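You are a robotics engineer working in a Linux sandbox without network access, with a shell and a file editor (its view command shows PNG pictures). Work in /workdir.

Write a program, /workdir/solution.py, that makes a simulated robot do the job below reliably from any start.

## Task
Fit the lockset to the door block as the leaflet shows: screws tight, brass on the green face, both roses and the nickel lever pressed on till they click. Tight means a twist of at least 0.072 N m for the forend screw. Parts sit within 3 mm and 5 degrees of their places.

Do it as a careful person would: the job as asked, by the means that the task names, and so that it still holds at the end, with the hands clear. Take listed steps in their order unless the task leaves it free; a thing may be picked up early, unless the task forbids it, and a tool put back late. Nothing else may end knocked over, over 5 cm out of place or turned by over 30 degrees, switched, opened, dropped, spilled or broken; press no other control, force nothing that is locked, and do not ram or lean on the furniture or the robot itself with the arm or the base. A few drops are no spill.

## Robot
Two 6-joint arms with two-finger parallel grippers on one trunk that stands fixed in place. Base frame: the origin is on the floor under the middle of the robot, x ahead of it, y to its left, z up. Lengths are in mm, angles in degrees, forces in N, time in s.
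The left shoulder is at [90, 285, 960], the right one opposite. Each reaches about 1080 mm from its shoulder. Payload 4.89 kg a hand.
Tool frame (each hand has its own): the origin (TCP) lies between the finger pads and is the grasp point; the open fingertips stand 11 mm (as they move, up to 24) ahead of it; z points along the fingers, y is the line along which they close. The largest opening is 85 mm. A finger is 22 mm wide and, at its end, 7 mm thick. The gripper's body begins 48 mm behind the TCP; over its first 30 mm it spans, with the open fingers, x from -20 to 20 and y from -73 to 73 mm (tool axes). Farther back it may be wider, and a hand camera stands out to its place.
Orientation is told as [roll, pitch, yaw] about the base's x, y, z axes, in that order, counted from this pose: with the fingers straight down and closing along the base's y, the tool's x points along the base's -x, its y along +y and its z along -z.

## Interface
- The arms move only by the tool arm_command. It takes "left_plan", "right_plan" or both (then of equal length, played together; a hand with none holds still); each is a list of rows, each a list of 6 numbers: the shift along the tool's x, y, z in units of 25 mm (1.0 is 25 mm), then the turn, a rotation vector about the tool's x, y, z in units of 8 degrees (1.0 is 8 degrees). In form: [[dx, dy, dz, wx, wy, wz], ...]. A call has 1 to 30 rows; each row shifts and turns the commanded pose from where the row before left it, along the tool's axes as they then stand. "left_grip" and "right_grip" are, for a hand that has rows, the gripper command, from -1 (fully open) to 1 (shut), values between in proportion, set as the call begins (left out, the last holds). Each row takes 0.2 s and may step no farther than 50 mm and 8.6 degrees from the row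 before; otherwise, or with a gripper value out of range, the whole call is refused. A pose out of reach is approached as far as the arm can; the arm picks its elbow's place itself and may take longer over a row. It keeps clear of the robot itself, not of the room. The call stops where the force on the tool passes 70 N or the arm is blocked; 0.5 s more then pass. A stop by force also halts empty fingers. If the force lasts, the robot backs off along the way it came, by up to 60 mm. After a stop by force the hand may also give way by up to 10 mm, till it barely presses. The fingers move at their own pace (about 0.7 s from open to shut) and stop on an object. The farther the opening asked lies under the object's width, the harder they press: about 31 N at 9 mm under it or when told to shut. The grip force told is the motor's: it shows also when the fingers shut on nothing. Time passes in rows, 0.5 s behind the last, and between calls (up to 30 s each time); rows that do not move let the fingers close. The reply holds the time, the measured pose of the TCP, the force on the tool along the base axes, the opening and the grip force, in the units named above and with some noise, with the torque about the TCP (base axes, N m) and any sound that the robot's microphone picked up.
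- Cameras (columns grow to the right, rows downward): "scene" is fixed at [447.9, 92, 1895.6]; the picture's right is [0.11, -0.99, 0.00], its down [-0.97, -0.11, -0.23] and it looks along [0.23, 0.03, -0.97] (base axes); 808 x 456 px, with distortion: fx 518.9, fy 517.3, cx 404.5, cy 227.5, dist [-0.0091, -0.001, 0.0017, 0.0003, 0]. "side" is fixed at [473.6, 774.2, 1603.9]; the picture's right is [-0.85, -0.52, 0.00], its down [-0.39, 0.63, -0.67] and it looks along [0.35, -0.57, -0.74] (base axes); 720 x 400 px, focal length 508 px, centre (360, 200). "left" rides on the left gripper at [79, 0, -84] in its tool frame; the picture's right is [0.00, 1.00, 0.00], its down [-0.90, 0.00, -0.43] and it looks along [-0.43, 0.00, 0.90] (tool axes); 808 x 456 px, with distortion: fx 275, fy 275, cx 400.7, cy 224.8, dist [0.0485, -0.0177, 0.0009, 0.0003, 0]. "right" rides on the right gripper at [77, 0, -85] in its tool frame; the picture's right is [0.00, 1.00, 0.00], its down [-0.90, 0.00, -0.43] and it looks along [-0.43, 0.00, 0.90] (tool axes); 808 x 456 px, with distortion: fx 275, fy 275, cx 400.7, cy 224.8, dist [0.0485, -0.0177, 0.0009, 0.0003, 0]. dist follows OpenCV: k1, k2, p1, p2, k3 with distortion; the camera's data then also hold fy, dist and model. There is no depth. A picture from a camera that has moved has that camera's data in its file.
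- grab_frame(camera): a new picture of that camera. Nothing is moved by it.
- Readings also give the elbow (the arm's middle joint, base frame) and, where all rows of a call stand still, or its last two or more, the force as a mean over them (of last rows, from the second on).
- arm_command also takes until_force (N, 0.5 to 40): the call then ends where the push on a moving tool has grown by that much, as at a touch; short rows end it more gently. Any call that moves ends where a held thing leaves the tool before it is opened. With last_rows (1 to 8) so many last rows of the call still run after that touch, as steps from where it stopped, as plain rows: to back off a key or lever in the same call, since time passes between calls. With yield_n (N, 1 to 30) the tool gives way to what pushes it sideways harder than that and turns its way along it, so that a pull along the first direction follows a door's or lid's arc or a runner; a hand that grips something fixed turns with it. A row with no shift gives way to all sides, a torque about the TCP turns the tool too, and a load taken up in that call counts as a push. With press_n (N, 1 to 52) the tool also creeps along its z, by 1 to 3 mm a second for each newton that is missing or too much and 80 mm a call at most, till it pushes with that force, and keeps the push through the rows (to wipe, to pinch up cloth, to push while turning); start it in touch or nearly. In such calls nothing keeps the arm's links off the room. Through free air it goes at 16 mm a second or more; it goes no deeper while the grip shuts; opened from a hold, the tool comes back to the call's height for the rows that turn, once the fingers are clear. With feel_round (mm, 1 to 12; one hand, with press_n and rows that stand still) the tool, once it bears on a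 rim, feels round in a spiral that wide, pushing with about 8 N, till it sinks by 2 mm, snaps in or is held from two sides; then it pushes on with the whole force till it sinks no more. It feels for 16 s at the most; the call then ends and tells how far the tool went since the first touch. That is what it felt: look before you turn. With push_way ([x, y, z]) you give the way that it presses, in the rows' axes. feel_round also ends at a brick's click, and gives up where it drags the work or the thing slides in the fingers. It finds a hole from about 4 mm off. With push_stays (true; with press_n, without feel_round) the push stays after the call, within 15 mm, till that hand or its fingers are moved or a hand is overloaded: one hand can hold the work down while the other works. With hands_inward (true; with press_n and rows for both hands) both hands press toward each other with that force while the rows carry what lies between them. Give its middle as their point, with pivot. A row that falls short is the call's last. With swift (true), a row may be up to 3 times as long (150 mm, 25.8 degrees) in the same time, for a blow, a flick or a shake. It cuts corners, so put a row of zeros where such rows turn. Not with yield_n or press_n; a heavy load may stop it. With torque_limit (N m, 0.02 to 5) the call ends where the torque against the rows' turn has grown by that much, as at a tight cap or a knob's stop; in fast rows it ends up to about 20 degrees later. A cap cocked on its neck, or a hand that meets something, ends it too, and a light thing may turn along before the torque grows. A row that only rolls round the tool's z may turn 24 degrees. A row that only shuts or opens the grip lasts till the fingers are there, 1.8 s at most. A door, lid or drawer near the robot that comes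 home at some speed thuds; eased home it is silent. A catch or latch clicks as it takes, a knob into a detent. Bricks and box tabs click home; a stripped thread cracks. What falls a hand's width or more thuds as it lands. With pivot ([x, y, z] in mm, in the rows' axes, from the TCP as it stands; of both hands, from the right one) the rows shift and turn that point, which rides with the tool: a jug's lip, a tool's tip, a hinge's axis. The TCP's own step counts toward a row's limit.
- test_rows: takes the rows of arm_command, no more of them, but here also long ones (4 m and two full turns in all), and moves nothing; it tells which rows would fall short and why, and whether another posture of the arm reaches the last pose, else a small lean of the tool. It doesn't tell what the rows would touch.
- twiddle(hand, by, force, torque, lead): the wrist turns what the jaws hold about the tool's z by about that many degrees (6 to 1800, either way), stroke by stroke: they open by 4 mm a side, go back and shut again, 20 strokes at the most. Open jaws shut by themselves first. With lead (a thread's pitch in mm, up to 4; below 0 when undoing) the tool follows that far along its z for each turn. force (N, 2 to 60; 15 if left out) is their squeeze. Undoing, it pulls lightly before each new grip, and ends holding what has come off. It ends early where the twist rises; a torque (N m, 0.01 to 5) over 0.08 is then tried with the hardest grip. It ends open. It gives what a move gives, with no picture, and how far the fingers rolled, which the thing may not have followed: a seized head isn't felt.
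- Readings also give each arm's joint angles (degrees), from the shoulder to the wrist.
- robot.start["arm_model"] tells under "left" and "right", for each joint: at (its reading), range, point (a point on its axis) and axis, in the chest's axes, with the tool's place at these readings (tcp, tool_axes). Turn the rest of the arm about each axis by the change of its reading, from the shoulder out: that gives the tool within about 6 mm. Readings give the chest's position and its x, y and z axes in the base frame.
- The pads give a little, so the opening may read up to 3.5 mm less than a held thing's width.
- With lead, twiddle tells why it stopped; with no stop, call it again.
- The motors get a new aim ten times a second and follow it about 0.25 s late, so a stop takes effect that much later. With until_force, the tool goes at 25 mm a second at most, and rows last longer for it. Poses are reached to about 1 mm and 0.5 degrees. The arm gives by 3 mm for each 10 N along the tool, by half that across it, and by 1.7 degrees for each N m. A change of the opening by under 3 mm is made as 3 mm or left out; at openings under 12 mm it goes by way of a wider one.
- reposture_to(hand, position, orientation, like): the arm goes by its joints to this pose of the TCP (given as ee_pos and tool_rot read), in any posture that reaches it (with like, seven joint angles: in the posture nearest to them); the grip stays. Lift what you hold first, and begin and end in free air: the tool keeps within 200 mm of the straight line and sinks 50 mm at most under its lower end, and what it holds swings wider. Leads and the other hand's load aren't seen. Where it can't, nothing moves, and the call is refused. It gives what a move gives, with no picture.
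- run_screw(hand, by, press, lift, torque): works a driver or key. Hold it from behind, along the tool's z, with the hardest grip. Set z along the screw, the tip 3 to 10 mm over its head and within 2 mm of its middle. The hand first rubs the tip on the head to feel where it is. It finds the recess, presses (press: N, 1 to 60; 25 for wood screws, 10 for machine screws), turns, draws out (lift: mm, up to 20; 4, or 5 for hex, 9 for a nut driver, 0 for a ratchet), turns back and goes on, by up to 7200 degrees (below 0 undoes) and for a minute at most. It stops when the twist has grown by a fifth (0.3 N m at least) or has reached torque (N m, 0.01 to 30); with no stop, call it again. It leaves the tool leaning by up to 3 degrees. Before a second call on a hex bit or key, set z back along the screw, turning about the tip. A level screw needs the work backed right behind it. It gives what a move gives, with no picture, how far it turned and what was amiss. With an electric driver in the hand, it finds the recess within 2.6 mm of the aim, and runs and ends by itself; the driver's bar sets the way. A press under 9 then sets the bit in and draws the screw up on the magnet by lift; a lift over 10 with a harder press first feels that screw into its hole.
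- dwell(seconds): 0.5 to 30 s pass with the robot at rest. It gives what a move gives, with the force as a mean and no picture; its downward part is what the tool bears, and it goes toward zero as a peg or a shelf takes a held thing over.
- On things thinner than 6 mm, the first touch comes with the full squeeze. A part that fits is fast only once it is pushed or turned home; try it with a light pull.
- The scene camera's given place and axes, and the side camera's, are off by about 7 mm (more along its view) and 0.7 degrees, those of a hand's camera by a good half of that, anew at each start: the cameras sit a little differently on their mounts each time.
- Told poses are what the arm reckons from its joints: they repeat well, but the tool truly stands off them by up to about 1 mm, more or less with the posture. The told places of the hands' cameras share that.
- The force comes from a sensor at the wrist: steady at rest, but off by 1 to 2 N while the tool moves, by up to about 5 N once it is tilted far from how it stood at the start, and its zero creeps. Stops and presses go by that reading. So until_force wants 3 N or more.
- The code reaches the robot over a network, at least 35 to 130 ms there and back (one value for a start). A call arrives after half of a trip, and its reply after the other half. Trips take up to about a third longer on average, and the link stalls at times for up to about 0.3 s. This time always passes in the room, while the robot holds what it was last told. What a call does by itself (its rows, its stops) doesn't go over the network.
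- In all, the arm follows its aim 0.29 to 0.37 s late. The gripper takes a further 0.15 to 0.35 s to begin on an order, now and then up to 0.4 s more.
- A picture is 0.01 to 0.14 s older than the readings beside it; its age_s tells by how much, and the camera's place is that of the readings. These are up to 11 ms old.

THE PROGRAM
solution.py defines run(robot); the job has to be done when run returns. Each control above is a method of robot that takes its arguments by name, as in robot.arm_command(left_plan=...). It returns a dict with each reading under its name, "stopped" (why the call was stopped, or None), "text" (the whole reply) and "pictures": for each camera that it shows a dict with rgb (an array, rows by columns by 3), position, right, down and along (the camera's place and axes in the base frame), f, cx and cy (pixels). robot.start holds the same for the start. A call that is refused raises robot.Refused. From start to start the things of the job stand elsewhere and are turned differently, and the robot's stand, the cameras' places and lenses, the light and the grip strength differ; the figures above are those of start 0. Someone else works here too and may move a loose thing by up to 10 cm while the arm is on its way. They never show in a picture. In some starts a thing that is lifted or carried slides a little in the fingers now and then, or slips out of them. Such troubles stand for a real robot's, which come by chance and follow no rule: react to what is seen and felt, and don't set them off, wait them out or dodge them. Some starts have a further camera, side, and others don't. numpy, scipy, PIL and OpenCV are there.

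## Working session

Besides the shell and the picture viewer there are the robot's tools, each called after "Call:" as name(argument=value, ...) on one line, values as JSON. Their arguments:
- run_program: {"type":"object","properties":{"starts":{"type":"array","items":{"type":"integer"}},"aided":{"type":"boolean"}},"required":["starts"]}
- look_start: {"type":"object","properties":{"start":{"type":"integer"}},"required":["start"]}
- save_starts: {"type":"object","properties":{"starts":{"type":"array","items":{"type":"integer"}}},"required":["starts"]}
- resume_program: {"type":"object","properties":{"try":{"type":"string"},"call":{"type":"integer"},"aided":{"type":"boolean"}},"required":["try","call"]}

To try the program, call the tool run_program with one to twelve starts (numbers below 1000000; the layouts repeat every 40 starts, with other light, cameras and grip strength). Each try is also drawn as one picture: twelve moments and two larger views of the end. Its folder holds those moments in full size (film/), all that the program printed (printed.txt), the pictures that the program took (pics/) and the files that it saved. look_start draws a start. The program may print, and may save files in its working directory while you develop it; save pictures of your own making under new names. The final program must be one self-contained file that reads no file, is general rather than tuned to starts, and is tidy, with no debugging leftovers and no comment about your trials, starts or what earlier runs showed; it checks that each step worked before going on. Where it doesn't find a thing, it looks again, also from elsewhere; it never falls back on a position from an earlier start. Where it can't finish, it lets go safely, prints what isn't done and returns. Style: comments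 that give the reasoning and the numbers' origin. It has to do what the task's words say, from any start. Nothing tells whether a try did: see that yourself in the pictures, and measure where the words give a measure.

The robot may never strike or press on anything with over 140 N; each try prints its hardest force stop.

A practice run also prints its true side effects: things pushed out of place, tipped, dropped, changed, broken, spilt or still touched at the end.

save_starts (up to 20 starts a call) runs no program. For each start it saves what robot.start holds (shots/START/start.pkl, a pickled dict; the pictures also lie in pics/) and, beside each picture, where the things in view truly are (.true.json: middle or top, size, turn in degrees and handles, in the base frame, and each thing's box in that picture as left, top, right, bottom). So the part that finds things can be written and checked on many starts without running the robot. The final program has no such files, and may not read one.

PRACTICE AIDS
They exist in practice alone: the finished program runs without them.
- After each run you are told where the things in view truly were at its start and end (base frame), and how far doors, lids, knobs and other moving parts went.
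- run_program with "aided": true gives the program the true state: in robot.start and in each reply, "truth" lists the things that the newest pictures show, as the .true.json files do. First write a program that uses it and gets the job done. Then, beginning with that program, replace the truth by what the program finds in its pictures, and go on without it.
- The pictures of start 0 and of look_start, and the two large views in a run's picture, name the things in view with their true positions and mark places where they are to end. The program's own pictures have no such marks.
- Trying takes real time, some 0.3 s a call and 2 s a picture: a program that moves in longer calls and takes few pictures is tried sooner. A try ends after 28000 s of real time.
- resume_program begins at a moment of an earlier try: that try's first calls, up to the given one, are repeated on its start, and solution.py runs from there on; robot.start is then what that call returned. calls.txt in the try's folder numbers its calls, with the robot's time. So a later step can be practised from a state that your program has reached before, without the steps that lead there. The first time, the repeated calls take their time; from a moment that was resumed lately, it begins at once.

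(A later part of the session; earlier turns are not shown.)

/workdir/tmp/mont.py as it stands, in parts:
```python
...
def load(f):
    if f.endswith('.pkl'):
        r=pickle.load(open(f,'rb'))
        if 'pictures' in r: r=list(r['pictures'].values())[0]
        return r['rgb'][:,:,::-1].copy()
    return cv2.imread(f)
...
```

Call:
run_program(starts=[11,15,18,28,32,34,35,10,12,13,14,16], aided=true)

```text
start 11: the program ran to its end; ended at 47 s after 23 calls; force stops 0; side effects: none; picture: runs/028_start11/film.png
truly, at the start (base frame, mm): mortise lock middle [810.0, 258.0, 780.0], turned -65.0 degrees; brass lever middle [619.0, 319.0, 729.0], turned 4.0 degrees; thumbturn cylinder middle [634.0, -101.0, 757.0], turned -103.0 degrees; forend screw middle [594.0, -47.0, 723.0], turned -86.0 degrees; forend screw middle [573.0, 184.0, 723.0], turned 18.0 degrees; brass rose middle [745.0, 477.0, 725.0], turned -77.0 degrees; nickel rose middle [796.0, -67.0, 725.0], turned -168.0 degrees; nickel lever middle [673.0, -329.0, 729.0], turned -116.0 degrees; electric cross screwdriver middle [816.0, -238.0, 879.0], turned -69.0 degrees; way bar (green end pushed in: it drives in; red: o middle [811.0, -239.0, 828.0], slid to 5.0 (shut -5.0, open 5.0); cross screwdriver middle [846.0, -316.0, 821.0], turned -69.0 degrees; electric cross screwdriver shaft middle [816.0, -237.0, 775.0], turned to -0.0 degrees (shut 0.0, open 360.0); drilled block middle [676.0, -94.0, 729.0], turned -66.0 degrees; tool block middle [831.0, -277.0, 755.0], turned -69.0 degrees
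truly, at the end (base frame, mm): mortise lock middle [810.0, 258.0, 780.0], turned -65.0 degrees; brass lever middle [619.0, 319.0, 729.0], turned 4.0 degrees; thumbturn cylinder middle [634.0, -101.0, 757.0], turned -103.0 degrees; forend screw middle [594.0, -47.0, 723.0], turned -86.0 degrees; forend screw middle [573.0, 184.0, 723.0], turned 18.0 degrees; brass rose middle [745.0, 477.0, 725.0], turned -77.0 degrees; nickel rose middle [796.0, -67.0, 725.0], turned -168.0 degrees; nickel lever middle [673.0, -329.0, 729.0], turned -116.0 degrees; electric cross screwdriver middle [816.0, -238.0, 879.0], turned -69.0 degrees; way bar (green end pushed in: it drives in; red: o middle [811.0, -239.0, 828.0], slid to 5.0 (shut -5.0, open 5.0); cross screwdriver middle [846.0, -316.0, 821.0], turned -69.0 degrees; electric cross screwdriver shaft middle [816.0, -237.0, 775.0], turned to -0.0 degrees (shut 0.0, open 360.0); tool block middle [831.0, -277.0, 755.0], turned -69.0 degrees; drilled block middle [676.0, -94.0, 729.0], turned -66.0 degrees
truly, parts that move: way bar (green end pushed in: it drives in; red: o slides from -5 (shut) to 5 (open) mm: 5 at the start, 5 to 5 on the way, 5 at the end; electric cross screwdriver shaft turns from 0 (shut) to 360 (open) degrees: -0 at the start, -0 to -0 on the way, -0 at the end
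grip 32.3

start 15: the program ran to its end; ended at 46 s after 23 calls; force stops 0; side effects: none; picture: runs/028_start15/film.png
truly, at the start (base frame, mm): mortise lock middle [833.0, 502.0, 780.0], turned -88.0 degrees; brass lever middle [737.0, 643.0, 729.0], turned -18.0 degrees; thumbturn cylinder middle [937.0, 413.0, 757.0], turned -143.0 degrees; forend screw middle [625.0, 185.0, 723.0], turned -81.0 degrees; forend screw middle [810.0, 253.0, 723.0], turned 180.0 degrees; brass rose middle [902.0, 744.0, 725.0], turned 173.0 degrees; nickel rose middle [668.0, 66.0, 725.0], turned -69.0 degrees; nickel lever middle [757.0, 56.0, 729.0], turned -94.0 degrees
truly, at the end (base frame, mm): mortise lock middle [833.0, 502.0, 780.0], turned -88.0 degrees; brass lever middle [737.0, 643.0, 729.0], turned -18.0 degrees; thumbturn cylinder middle [937.0, 413.0, 757.0], turned -143.0 degrees; forend screw middle [625.0, 185.0, 723.0], turned -81.0 degrees; forend screw middle [810.0, 253.0, 723.0], turned 180.0 degrees; brass rose middle [902.0, 744.0, 725.0], turned 173.0 degrees; nickel rose middle [668.0, 66.0, 725.0], turned -69.0 degrees; nickel lever middle [757.0, 56.0, 729.0], turned -94.0 degrees; cross screwdriver middle [941.0, 124.0, 821.0], turned -87.0 degrees; electric cross screwdriver middle [937.0, 207.0, 879.0], turned -87.0 degrees
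truly, parts that move: way bar (green end pushed in: it drives in; red: o slides from -5 (shut) to 5 (open) mm: 5 at the start, 5 to 5 on the way, 5 at the end; electric cross screwdriver shaft turns from 0 (shut) to 360 (open) degrees: -0 at the start, -0 to -0 on the way, -0 at the end
grip 30.7

start 18: the program ran to its end; ended at 44 s after 23 calls; force stops 0; side effects: none; picture: runs/028_start18/film.png
truly, at the start (base frame, mm): mortise lock middle [931.0, 270.0, 780.0], turned -139.0 degrees; brass lever middle [951.0, 440.0, 729.0], turned -35.0 degrees; thumbturn cylinder middle [600.0, 237.0, 757.0], turned -106.0 degrees; forend screw middle [813.0, 397.0, 723.0], turned 103.0 degrees; forend screw middle [871.0, 86.0, 723.0], turned 41.0 degrees; brass rose middle [1078.0, 511.0, 725.0], turned 54.0 degrees; nickel rose middle [720.0, 99.0, 725.0], turned -178.0 degrees; nickel lever middle [504.0, 25.0, 729.0], turned -131.0 degrees; electric cross screwdriver middle [680.0, -70.0, 879.0], turned -133.0 degrees; cross screwdriver middle [624.0, -132.0, 821.0], turned -133.0 degrees; way bar (green end pushed in: it drives in; red: o middle [677.0, -66.0, 828.0], slid to 5.0 (shut -5.0, open 5.0); electric cross screwdriver shaft middle [681.0, -70.0, 775.0], turned to -0.0 degrees (shut 0.0, open 360.0); tool block middle [652.0, -101.0, 755.0], turned -133.0 degrees
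truly, at the end (base frame, mm): mortise lock middle [931.0, 270.0, 780.0], turned -139.0 degrees; brass lever middle [951.0, 440.0, 729.0], turned -35.0 degrees; thumbturn cylinder middle [600.0, 237.0, 757.0], turned -106.0 degrees; forend screw middle [813.0, 397.0, 723.0], turned 103.0 degrees; forend screw middle [871.0, 86.0, 723.0], turned 41.0 degrees; brass rose middle [1078.0, 511.0, 725.0], turned 54.0 degrees; nickel rose middle [720.0, 99.0, 725.0], turned -178.0 degrees; nickel lever middle [504.0, 25.0, 729.0], turned -131.0 degrees; electric cross screwdriver middle [680.0, -70.0, 879.0], turned -133.0 degrees; cross screwdriver middle [624.0, -132.0, 821.0], turned -133.0 degrees; way bar (green end pushed in: it drives in; red: o middle [677.0, -66.0, 828.0], slid to 5.0 (shut -5.0, open 5.0); electric cross screwdriver shaft middle [681.0, -70.0, 775.0], turned to -0.0 degrees (shut 0.0, open 360.0); tool block middle [652.0, -101.0, 755.0], turned -133.0 degrees; tape measure middle [771.0, -403.0, 753.0], turned -122.0 degrees
truly, parts that move: way bar (green end pushed in: it drives in; red: o slides from -5 (shut) to 5 (open) mm: 5 at the start, 5 to 5 on the way, 5 at the end; electric cross screwdriver shaft turns from 0 (shut) to 360 (open) degrees: -0 at the start, -0 to -0 on the way, -0 at the end
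grip 34.0

start 28: the program ran to its end; ended at 47 s after 23 calls; force stops 0; side effects: none; picture: runs/028_start28/film.png
truly, at the start (base frame, mm): mortise lock middle [824.0, 440.0, 780.0], turned -83.0 degrees; brass lever middle [644.0, 534.0, 729.0], turned -2.0 degrees; thumbturn cylinder middle [703.0, -24.0, 757.0], turned -54.0 degrees; forend screw middle [836.0, 374.0, 723.0], turned -95.0 degrees; forend screw middle [890.0, 257.0, 723.0], turned 9.0 degrees; brass rose middle [875.0, 556.0, 725.0], turned -5.0 degrees; nickel rose middle [639.0, 368.0, 725.0], turned 144.0 degrees; nickel lever middle [645.0, -159.0, 729.0], turned -60.0 degrees
truly, at the end (base frame, mm): mortise lock middle [824.0, 440.0, 780.0], turned -83.0 degrees; brass lever middle [644.0, 534.0, 729.0], turned -2.0 degrees; thumbturn cylinder middle [703.0, -24.0, 757.0], turned -54.0 degrees; forend screw middle [836.0, 374.0, 723.0], turned -95.0 degrees; forend screw middle [890.0, 257.0, 723.0], turned 9.0 degrees; brass rose middle [875.0, 556.0, 725.0], turned -5.0 degrees; nickel rose middle [639.0, 368.0, 725.0], turned 144.0 degrees; nickel lever middle [645.0, -159.0, 729.0], turned -60.0 degrees; electric cross screwdriver middle [838.0, -82.0, 879.0], turned -101.0 degrees; cross screwdriver middle [823.0, -165.0, 821.0], turned -101.0 degrees; way bar (green end pushed in: it drives in; red: o middle [833.0, -82.0, 828.0], slid to 5.0 (shut -5.0, open 5.0); electric cross screwdriver shaft middle [838.0, -82.0, 775.0], turned to -0.0 degrees (shut 0.0, open 360.0); tool block middle [831.0, -124.0, 755.0], turned -101.0 degrees; drilled block middle [630.0, 50.0, 729.0], turned -90.0 degrees
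truly, parts that move: way bar (green end pushed in: it drives in; red: o slides from -5 (shut) to 5 (open) mm: 5 at the start, 5 to 5 on the way, 5 at the end; electric cross screwdriver shaft turns from 0 (shut) to 360 (open) degrees: -0 at the start, -0 to -0 on the way, -0 at the end
grip 27.6

start 32: the program ran to its end; ended at 47 s after 23 calls; force stops 0; side effects: none; picture: runs/028_start32/film.png
truly, at the start (base frame, mm): mortise lock middle [789.0, 466.0, 780.0], turned -95.0 degrees; brass lever middle [646.0, 637.0, 729.0], turned 14.0 degrees; thumbturn cylinder middle [887.0, 246.0, 757.0], turned 172.0 degrees; forend screw middle [558.0, 357.0, 723.0], turned -120.0 degrees; forend screw middle [750.0, 32.0, 723.0], turned -145.0 degrees; brass rose middle [827.0, 672.0, 725.0], turned -105.0 degrees; nickel rose middle [892.0, 374.0, 725.0], turned -139.0 degrees; nickel lever middle [770.0, -76.0, 729.0], turned -109.0 degrees
truly, at the end (base frame, mm): mortise lock middle [789.0, 466.0, 780.0], turned -95.0 degrees; brass lever middle [646.0, 637.0, 729.0], turned 14.0 degrees; thumbturn cylinder middle [887.0, 246.0, 757.0], turned 172.0 degrees; forend screw middle [558.0, 357.0, 723.0], turned -120.0 degrees; forend screw middle [750.0, 32.0, 723.0], turned -145.0 degrees; brass rose middle [827.0, 672.0, 725.0], turned -105.0 degrees; nickel rose middle [892.0, 374.0, 725.0], turned -139.0 degrees; nickel lever middle [770.0, -76.0, 729.0], turned -109.0 degrees; cross screwdriver middle [915.0, -27.0, 821.0], turned -117.0 degrees; electric cross screwdriver middle [952.0, 48.0, 879.0], turned -117.0 degrees; way bar (green end pushed in: it drives in; red: o middle [948.0, 50.0, 828.0], slid to 5.0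 (shut -5.0, open 5.0); tool block middle [934.0, 10.0, 755.0], turned -117.0 degrees; electric cross screwdriver shaft middle [953.0, 48.0, 775.0], turned to -0.0 degrees (shut 0.0, open 360.0)
truly, parts that move: way bar (green end pushed in: it drives in; red: o slides from -5 (shut) to 5 (open) mm: 5 at the start, 5 to 5 on the way, 5 at the end; electric cross screwdriver shaft turns from 0 (shut) to 360 (open) degrees: -0 at the start, -0 to -0 on the way, -0 at the end
grip 27.2

start 34: the program ran to its end; ended at 46 s after 23 calls; force stops 0; side effects: none; picture: runs/028_start34/film.png
truly, at the start (base frame, mm): mortise lock middle [988.0, 148.0, 780.0], turned -168.0 degrees; brass lever middle [858.0, 255.0, 729.0], turned -47.0 degrees; thumbturn cylinder middle [751.0, 33.0, 757.0], turned -27.0 degrees; forend screw middle [812.0, -56.0, 723.0], turned -99.0 degrees; forend screw middle [773.0, -41.0, 723.0], turned -43.0 degrees; brass rose middle [1107.0, 273.0, 725.0], turned 78.0 degrees; nickel rose middle [645.0, -77.0, 725.0], turned 33.0 degrees; nickel lever middle [457.0, -103.0, 729.0], turned -98.0 degrees; cross screwdriver middle [680.0, -245.0, 821.0], turned -147.0 degrees; electric cross screwdriver middle [750.0, -198.0, 879.0], turned -147.0 degrees; way bar (green end pushed in: it drives in; red: o middle [747.0, -194.0, 828.0], slid to 5.0 (shut -5.0, open 5.0)
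truly, at the end (base frame, mm): mortise lock middle [988.0, 148.0, 780.0], turned -168.0 degrees; brass lever middle [858.0, 255.0, 729.0], turned -47.0 degrees; thumbturn cylinder middle [751.0, 33.0, 757.0], turned -27.0 degrees; forend screw middle [812.0, -56.0, 723.0], turned -99.0 degrees; forend screw middle [773.0, -41.0, 723.0], turned -43.0 degrees; brass rose middle [1107.0, 273.0, 725.0], turned 78.0 degrees; nickel rose middle [645.0, -77.0, 725.0], turned 33.0 degrees; nickel lever middle [457.0, -103.0, 729.0], turned -98.0 degrees; electric cross screwdriver middle [750.0, -198.0, 879.0], turned -147.0 degrees; way bar (green end pushed in: it drives in; red: o middle [747.0, -194.0, 828.0], slid to 5.0 (shut -5.0, open 5.0); cross screwdriver middle [680.0, -245.0, 821.0], turned -147.0 degrees; electric cross screwdriver shaft middle [750.0, -198.0, 775.0], turned to -0.0 degrees (shut 0.0, open 360.0); tool block middle [715.0, -222.0, 755.0], turned -147.0 degrees; drilled block middle [622.0, 14.0, 729.0], turned -135.0 degrees
truly, parts that move: way bar (green end pushed in: it drives in; red: o slides from -5 (shut) to 5 (open) mm: 5 at the start, 5 to 5 on the way, 5 at the end; electric cross screwdriver shaft turns from 0 (shut) to 360 (open) degrees: -0 at the start, -0 to -0 on the way, -0 at the end
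grip 35.2

start 35: the program ran to its end; ended at 46 s after 23 calls; force stops 0; side effects: none; picture: runs/028_start35/film.png
truly, at the start (base frame, mm): mortise lock middle [981.0, 191.0, 780.0], turned -136.0 degrees; brass lever middle [939.0, 371.0, 729.0], turned -44.0 degrees; thumbturn cylinder middle [446.0, -111.0, 757.0], turned -53.0 degrees; forend screw middle [697.0, 25.0, 723.0], turned 21.0 degrees; forend screw middle [864.0, 5.0, 723.0], turned 148.0 degrees; brass rose middle [1105.0, 238.0, 725.0], turned -124.0 degrees; nickel rose middle [673.0, 226.0, 725.0], turned 112.0 degrees; nickel lever middle [578.0, -69.0, 729.0], turned -138.0 degrees; cross screwdriver middle [705.0, -110.0, 821.0], turned -162.0 degrees; electric cross screwdriver middle [784.0, -83.0, 879.0], turned -162.0 degrees; way bar (green end pushed in: it drives in; red: o middle [783.0, -79.0, 828.0], slid to 5.0 (shut -5.0, open 5.0)
truly, at the end (base frame, mm): mortise lock middle [981.0, 191.0, 780.0], turned -136.0 degrees; brass lever middle [939.0, 371.0, 729.0], turned -44.0 degrees; thumbturn cylinder middle [446.0, -111.0, 757.0], turned -53.0 degrees; forend screw middle [697.0, 25.0, 723.0], turned 21.0 degrees; forend screw middle [864.0, 5.0, 723.0], turned 148.0 degrees; brass rose middle [1105.0, 238.0, 725.0], turned -124.0 degrees; nickel rose middle [673.0, 226.0, 725.0], turned 112.0 degrees; nickel lever middle [578.0, -69.0, 729.0], turned -138.0 degrees; electric cross screwdriver middle [784.0, -83.0, 879.0], turned -162.0 degrees; cross screwdriver middle [705.0, -110.0, 821.0], turned -162.0 degrees; way bar (green end pushed in: it drives in; red: o middle [783.0, -79.0, 828.0], slid to 5.0 (shut -5.0, open 5.0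); electric cross screwdriver shaft middle [784.0, -84.0, 775.0], turned to -0.0 degrees (shut 0.0, open 360.0); tool block middle [744.0, -98.0, 755.0], turned -162.0 degrees; tape measure middle [771.0, -474.0, 753.0], turned -122.0 degrees; drilled block middle [622.0, 85.0, 729.0], turned -135.0 degrees
truly, parts that move: way bar (green end pushed in: it drives in; red: o slides from -5 (shut) to 5 (open) mm: 5 at the start, 5 to 5 on the way, 5 at the end; electric cross screwdriver shaft turns from 0 (shut) to 360 (open) degrees: -0 at the start, -0 to -0 on the way, -0 at the end
grip 28.9

start 10: the program ran to its end; ended at 48 s after 23 calls; force stops 0; side effects: none; picture: runs/028_start10/film.png
truly, at the start (base frame, mm): mortise lock middle [802.0, 241.0, 780.0], turned -96.0 degrees; brass lever middle [642.0, 288.0, 729.0], turned 7.0 degrees; thumbturn cylinder middle [573.0, -145.0, 757.0], turned -143.0 degrees; forend screw middle [824.0, -162.0, 723.0], turned -85.0 degrees; forend screw middle [574.0, -315.0, 723.0], turned 173.0 degrees; brass rose middle [822.0, 382.0, 725.0], turned -20.0 degrees; nickel rose middle [781.0, -73.0, 725.0], turned 104.0 degrees; nickel lever middle [777.0, -308.0, 729.0], turned -73.0 degrees
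truly, at the end (base frame, mm): mortise lock middle [802.0, 241.0, 780.0], turned -96.0 degrees; brass lever middle [642.0, 288.0, 729.0], turned 7.0 degrees; thumbturn cylinder middle [573.0, -145.0, 757.0], turned -143.0 degrees; forend screw middle [824.0, -162.0, 723.0], turned -85.0 degrees; forend screw middle [574.0, -315.0, 723.0], turned 173.0 degrees; brass rose middle [822.0, 382.0, 725.0], turned -20.0 degrees; nickel rose middle [781.0, -73.0, 725.0], turned 104.0 degrees; nickel lever middle [777.0, -308.0, 729.0], turned -73.0 degrees; electric cross screwdriver middle [924.0, -183.0, 879.0], turned -102.0 degrees; cross screwdriver middle [907.0, -265.0, 821.0], turned -102.0 degrees; way bar (green end pushed in: it drives in; red: o middle [919.0, -182.0, 828.0], slid to 5.0 (shut -5.0, open 5.0); electric cross screwdriver shaft middle [925.0, -183.0, 775.0], turned to -0.0 degrees (shut 0.0, open 360.0); tool block middle [916.0, -225.0, 755.0], turned -102.0 degrees; drilled block middle [630.0, -150.0, 729.0], turned -90.0 degrees
truly, parts that move: way bar (green end pushed in: it drives in; red: o slides from -5 (shut) to 5 (open) mm: 5 at the start, 5 to 5 on the way, 5 at the end; electric cross screwdriver shaft turns from 0 (shut) to 360 (open) degrees: -0 at the start, -0 to -0 on the way, -0 at the end
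grip 27.5

start 12: the program ran to its end; ended at 47 s after 23 calls; force stops 0; side effects: none; picture: runs/028_start12/film.png
truly, at the start (base frame, mm): mortise lock middle [802.0, 162.0, 780.0], turned -79.0 degrees; brass lever middle [647.0, 235.0, 729.0], turned -3.0 degrees; thumbturn cylinder middle [559.0, -254.0, 757.0], turned 145.0 degrees; forend screw middle [797.0, -211.0, 723.0], turned -109.0 degrees; forend screw middle [800.0, -372.0, 723.0], turned 106.0 degrees; brass rose middle [830.0, 298.0, 725.0], turned 73.0 degrees; nickel rose middle [761.0, -87.0, 725.0], turned -45.0 degrees; nickel lever middle [647.0, -372.0, 729.0], turned -115.0 degrees; cross screwdriver middle [948.0, -301.0, 821.0], turned -90.0 degrees; electric cross screwdriver middle [946.0, -218.0, 879.0], turned -90.0 degrees
truly, at the end (base frame, mm): mortise lock middle [802.0, 162.0, 780.0], turned -79.0 degrees; brass lever middle [647.0, 235.0, 729.0], turned -3.0 degrees; thumbturn cylinder middle [559.0, -254.0, 757.0], turned 145.0 degrees; forend screw middle [797.0, -211.0, 723.0], turned -109.0 degrees; forend screw middle [800.0, -372.0, 723.0], turned 106.0 degrees; brass rose middle [830.0, 298.0, 725.0], turned 73.0 degrees; nickel rose middle [761.0, -87.0, 725.0], turned -45.0 degrees; nickel lever middle [647.0, -372.0, 729.0], turned -115.0 degrees; electric cross screwdriver middle [946.0, -218.0, 879.0], turned -90.0 degrees; way bar (green end pushed in: it drives in; red: o middle [942.0, -218.0, 828.0], slid to 5.0 (shut -5.0, open 5.0); cross screwdriver middle [948.0, -301.0, 821.0], turned -90.0 degrees; electric cross screwdriver shaft middle [947.0, -218.0, 775.0], turned to -0.0 degrees (shut 0.0, open 360.0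); drilled block middle [630.0, -150.0, 729.0], turned -90.0 degrees; tool block middle [948.0, -260.0, 755.0], turned -90.0 degrees
truly, parts that move: way bar (green end pushed in: it drives in; red: o slides from -5 (shut) to 5 (open) mm: 5 at the start, 5 to 5 on the way, 5 at the end; electric cross screwdriver shaft turns from 0 (shut) to 360 (open) degrees: -0 at the start, -0 to -0 on the way, -0 at the end
grip 24.9

start 13: the program ran to its end; ended at 46 s after 23 calls; force stops 0; side effects: none; picture: runs/028_start13/film.png
truly, at the start (base frame, mm): mortise lock middle [876.0, 181.0, 780.0], turned -91.0 degrees; brass lever middle [710.0, 263.0, 729.0], turned -11.0 degrees; thumbturn cylinder middle [753.0, -255.0, 757.0], turned -122.0 degrees; forend screw middle [695.0, 57.0, 723.0], turned 144.0 degrees; forend screw middle [606.0, 51.0, 723.0], turned 110.0 degrees; brass rose middle [691.0, 119.0, 725.0], turned -142.0 degrees; nickel rose middle [591.0, -102.0, 725.0], turned -60.0 degrees; nickel lever middle [669.0, -405.0, 729.0], turned -121.0 degrees
truly, at the end (base frame, mm): mortise lock middle [876.0, 181.0, 780.0], turned -91.0 degrees; brass lever middle [710.0, 263.0, 729.0], turned -11.0 degrees; thumbturn cylinder middle [753.0, -255.0, 757.0], turned -122.0 degrees; forend screw middle [695.0, 57.0, 723.0], turned 144.0 degrees; forend screw middle [606.0, 51.0, 723.0], turned 110.0 degrees; brass rose middle [691.0, 119.0, 725.0], turned -142.0 degrees; nickel rose middle [591.0, -102.0, 725.0], turned -60.0 degrees; nickel lever middle [669.0, -405.0, 729.0], turned -121.0 degrees; electric cross screwdriver middle [954.0, -284.0, 879.0], turned -97.0 degrees; way bar (green end pushed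 in: it drives in; red: o middle [950.0, -284.0, 828.0], slid to 5.0 (shut -5.0, open 5.0); cross screwdriver middle [945.0, -367.0, 821.0], turned -97.0 degrees; drilled block middle [680.0, -200.0, 729.0], turned -90.0 degrees; electric cross screwdriver shaft middle [955.0, -284.0, 775.0], turned to -0.0 degrees (shut 0.0, open 360.0); tool block middle [950.0, -327.0, 755.0], turned -97.0 degrees
truly, parts that move: way bar (green end pushed in: it drives in; red: o slides from -5 (shut) to 5 (open) mm: 5 at the start, 5 to 5 on the way, 5 at the end; electric cross screwdriver shaft turns from 0 (shut) to 360 (open) degrees: -0 at the start, -0 to -0 on the way, -0 at the end
grip 29.8

start 14: the program ran to its end; ended at 45 s after 23 calls; force stops 0; side effects: none; picture: runs/028_start14/film.png
truly, at the start (base frame, mm): mortise lock middle [858.0, 157.0, 780.0], turned -91.0 degrees; brass lever middle [722.0, 288.0, 729.0], turned 10.0 degrees; thumbturn cylinder middle [625.0, 78.0, 757.0], turned -40.0 degrees; forend screw middle [774.0, 54.0, 723.0], turned 18.0 degrees; forend screw middle [748.0, -128.0, 723.0], turned -147.0 degrees; brass rose middle [849.0, 268.0, 725.0], turned 118.0 degrees; nickel rose middle [725.0, 162.0, 725.0], turned -165.0 degrees; nickel lever middle [755.0, -414.0, 729.0], turned -81.0 degrees; electric cross screwdriver middle [865.0, -323.0, 879.0], turned -77.0 degrees; drilled block middle [680.0, -200.0, 729.0], turned -90.0 degrees; way bar (green end pushed in: it drives in; red: o middle [860.0, -324.0, 828.0], slid to 5.0 (shut -5.0, open 5.0); cross screwdriver middle [884.0, -405.0, 821.0], turned -77.0 degrees; electric cross screwdriver shaft middle [865.0, -323.0, 775.0],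 turned to -0.0 degrees (shut 0.0, open 360.0)
truly, at the end (base frame, mm): mortise lock middle [858.0, 157.0, 780.0], turned -91.0 degrees; brass lever middle [722.0, 288.0, 729.0], turned 10.0 degrees; thumbturn cylinder middle [625.0, 78.0, 757.0], turned -40.0 degrees; forend screw middle [774.0, 54.0, 723.0], turned 18.0 degrees; forend screw middle [748.0, -128.0, 723.0], turned -147.0 degrees; brass rose middle [849.0, 268.0, 725.0], turned 118.0 degrees; nickel rose middle [725.0, 162.0, 725.0], turned -165.0 degrees; nickel lever middle [755.0, -414.0, 729.0], turned -81.0 degrees; electric cross screwdriver middle [865.0, -323.0, 879.0], turned -77.0 degrees; way bar (green end pushed in: it drives in; red: o middle [860.0, -324.0, 828.0], slid to 5.0 (shut -5.0, open 5.0); electric cross screwdriver shaft middle [865.0, -323.0, 775.0], turned to -0.0 degrees (shut 0.0, open 360.0); cross screwdriver middle [884.0, -405.0, 821.0], turned -77.0 degrees; drilled block middle [680.0, -200.0, 729.0], turned -90.0 degrees; tool block middle [875.0, -364.0, 755.0], turned -77.0 degrees
truly, parts that move: way bar (green end pushed in: it drives in; red: o slides from -5 (shut) to 5 (open) mm: 5 at the start, 5 to 5 on the way, 5 at the end; electric cross screwdriver shaft turns from 0 (shut) to 360 (open) degrees: -0 at the start, -0 to -0 on the way, -0 at the end
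grip 21.4

start 16: the program ran to its end; ended at 45 s after 23 calls; force stops 0; side effects: none; picture: runs/028_start16/film.png
truly, at the start (base frame, mm): mortise lock middle [838.0, 132.0, 780.0], turned -92.0 degrees; brass lever middle [754.0, 249.0, 729.0], turned -1.0 degrees; thumbturn cylinder middle [597.0, -180.0, 757.0], turned -146.0 degrees; forend screw middle [654.0, 105.0, 723.0], turned 152.0 degrees; forend screw middle [612.0, -43.0, 723.0], turned -159.0 degrees; brass rose middle [779.0, 388.0, 725.0], turned -122.0 degrees; nickel rose middle [884.0, -157.0, 725.0], turned 96.0 degrees; nickel lever middle [697.0, -375.0, 729.0], turned -116.0 degrees; drilled block middle [680.0, -200.0, 729.0], turned -90.0 degrees
truly, at the end (base frame, mm): mortise lock middle [838.0, 132.0, 780.0], turned -92.0 degrees; brass lever middle [754.0, 249.0, 729.0], turned -1.0 degrees; thumbturn cylinder middle [597.0, -180.0, 757.0], turned -146.0 degrees; forend screw middle [654.0, 105.0, 723.0], turned 152.0 degrees; forend screw middle [612.0, -43.0, 723.0], turned -159.0 degrees; brass rose middle [779.0, 388.0, 725.0], turned -122.0 degrees; nickel rose middle [884.0, -157.0, 725.0], turned 96.0 degrees; nickel lever middle [697.0, -375.0, 729.0], turned -116.0 degrees; electric cross screwdriver middle [939.0, -263.0, 879.0], turned -116.0 degrees; way bar (green end pushed in: it drives in; red: o middle [935.0, -261.0, 828.0], slid to 5.0 (shut -5.0, open 5.0); cross screwdriver middle [903.0, -339.0, 821.0], turned -116.0 degrees; drilled block middle [680.0, -200.0, 729.0], turned -90.0 degrees; electric cross screwdriver shaft middle [939.0, -264.0, 775.0], turned to -0.0 degrees (shut 0.0, open 360.0); tool block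 middle [921.0, -302.0, 755.0], turned -116.0 degrees; slotted block middle [838.0, 132.0, 742.0], turned -92.0 degrees
truly, parts that move: way bar (green end pushed in: it drives in; red: o slides from -5 (shut) to 5 (open) mm: 5 at the start, 5 to 5 on the way, 5 at the end; electric cross screwdriver shaft turns from 0 (shut) to 360 (open) degrees: -0 at the start, -0 to -0 on the way, -0 at the end
grip 34.1
```

```bash
cd /workdir && python - <<'EOF'
import pickle,cv2,numpy as np
o,t=pickle.load(open('/workdir/runs/028_start18/survey.pkl','rb'))
ims=[cv2.resize(p['rgb'][:,:,::-1],None,fx=.7,fy=.7,interpolation=cv2.INTER_AREA) for h,p,_,_ in o]
cv2.imwrite('/workdir/tmp/a.png',np.vstack([np.hstack([ims[i],ims[i+5]]) for i in range(5)]))
EOF
```

```text
(no output)
```

View /workdir/tmp/a.png

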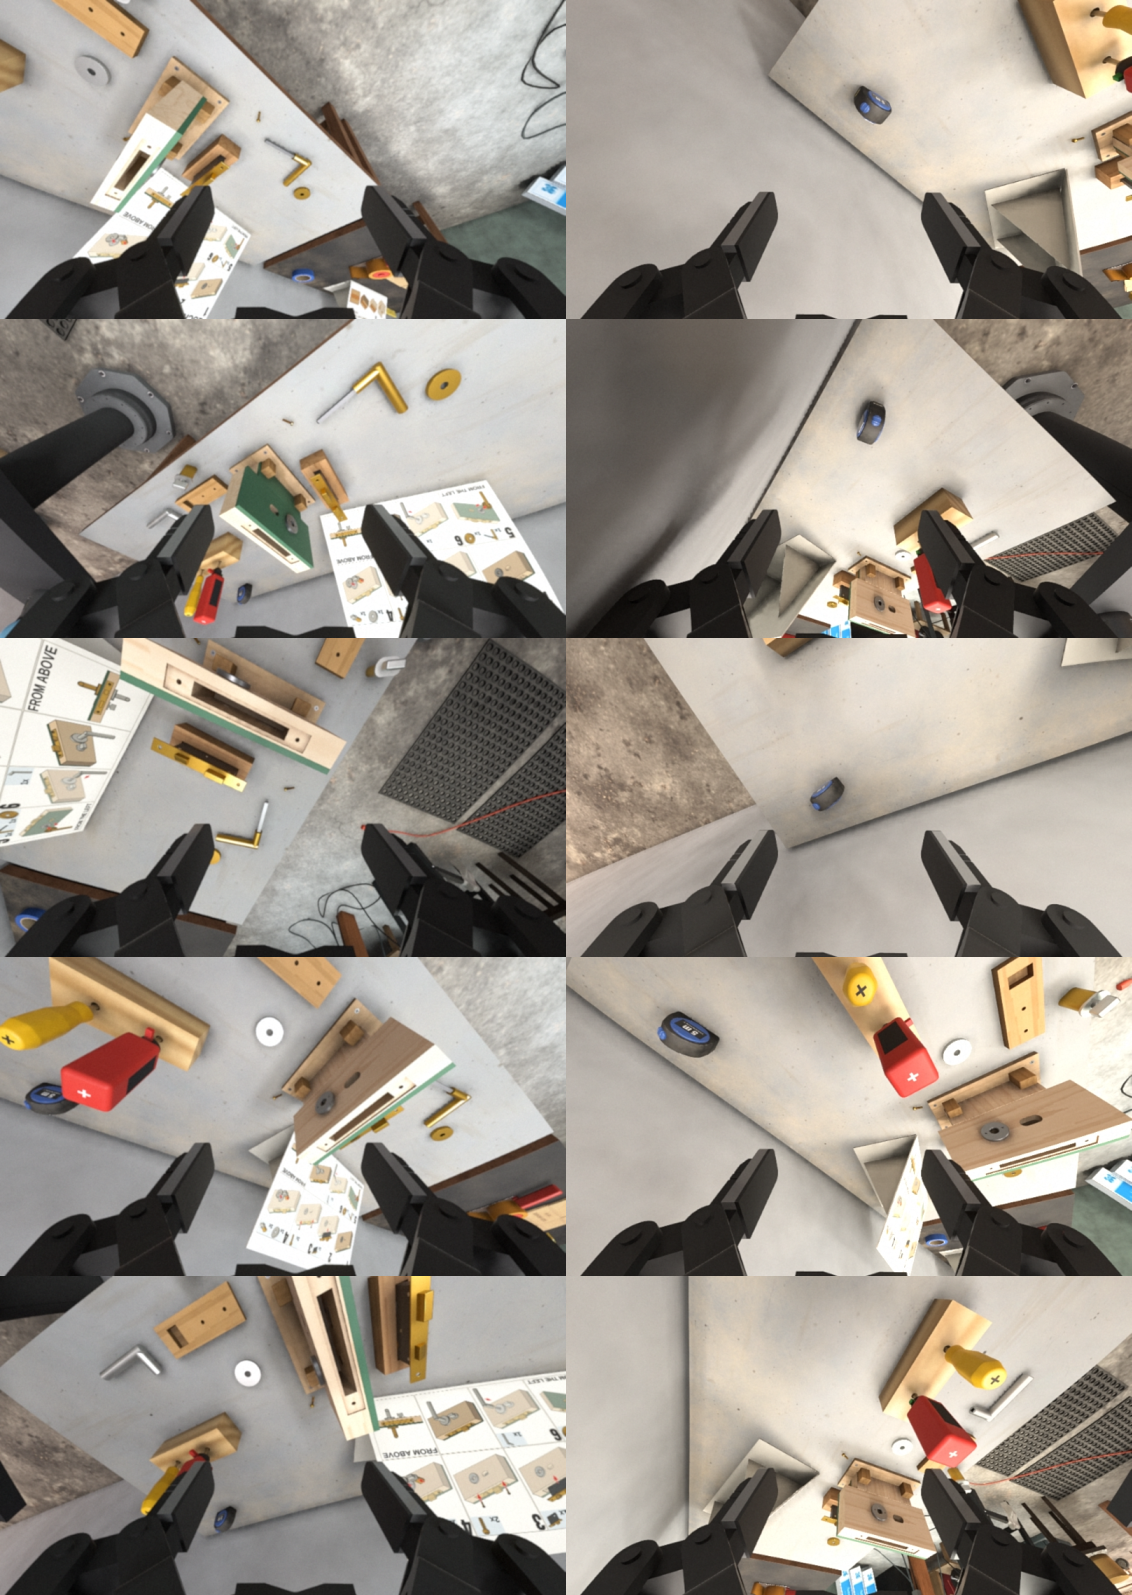

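```bash
cd /workdir && ls && wc -l src/* && cat be.sh
```

```text
be.sh
build_e.sh
dev
pics
runs
shots
solution.py
src
start0
tmp
    1 src/e_0.py
   29 src/e_1.py
   12 src/e_1b.py
    7 src/e_2.py
   15 src/e_3.py
    7 src/e_4.py
   20 src/e_5.py
    7 src/e_6.py
   15 src/e_7.py
   58 src/e_x.py
  139 src/p0_math.py
  126 src/p1_arm.py
  102 src/p2_parts.py
  159 src/p4_motion.py
  184 src/p5_plan.py
  881 total
cd /workdir/src; cat p0_math.py p1_arm.py p2_parts.py p4_motion.py p5_plan.py e_x.py $1 > ../solution.py
```

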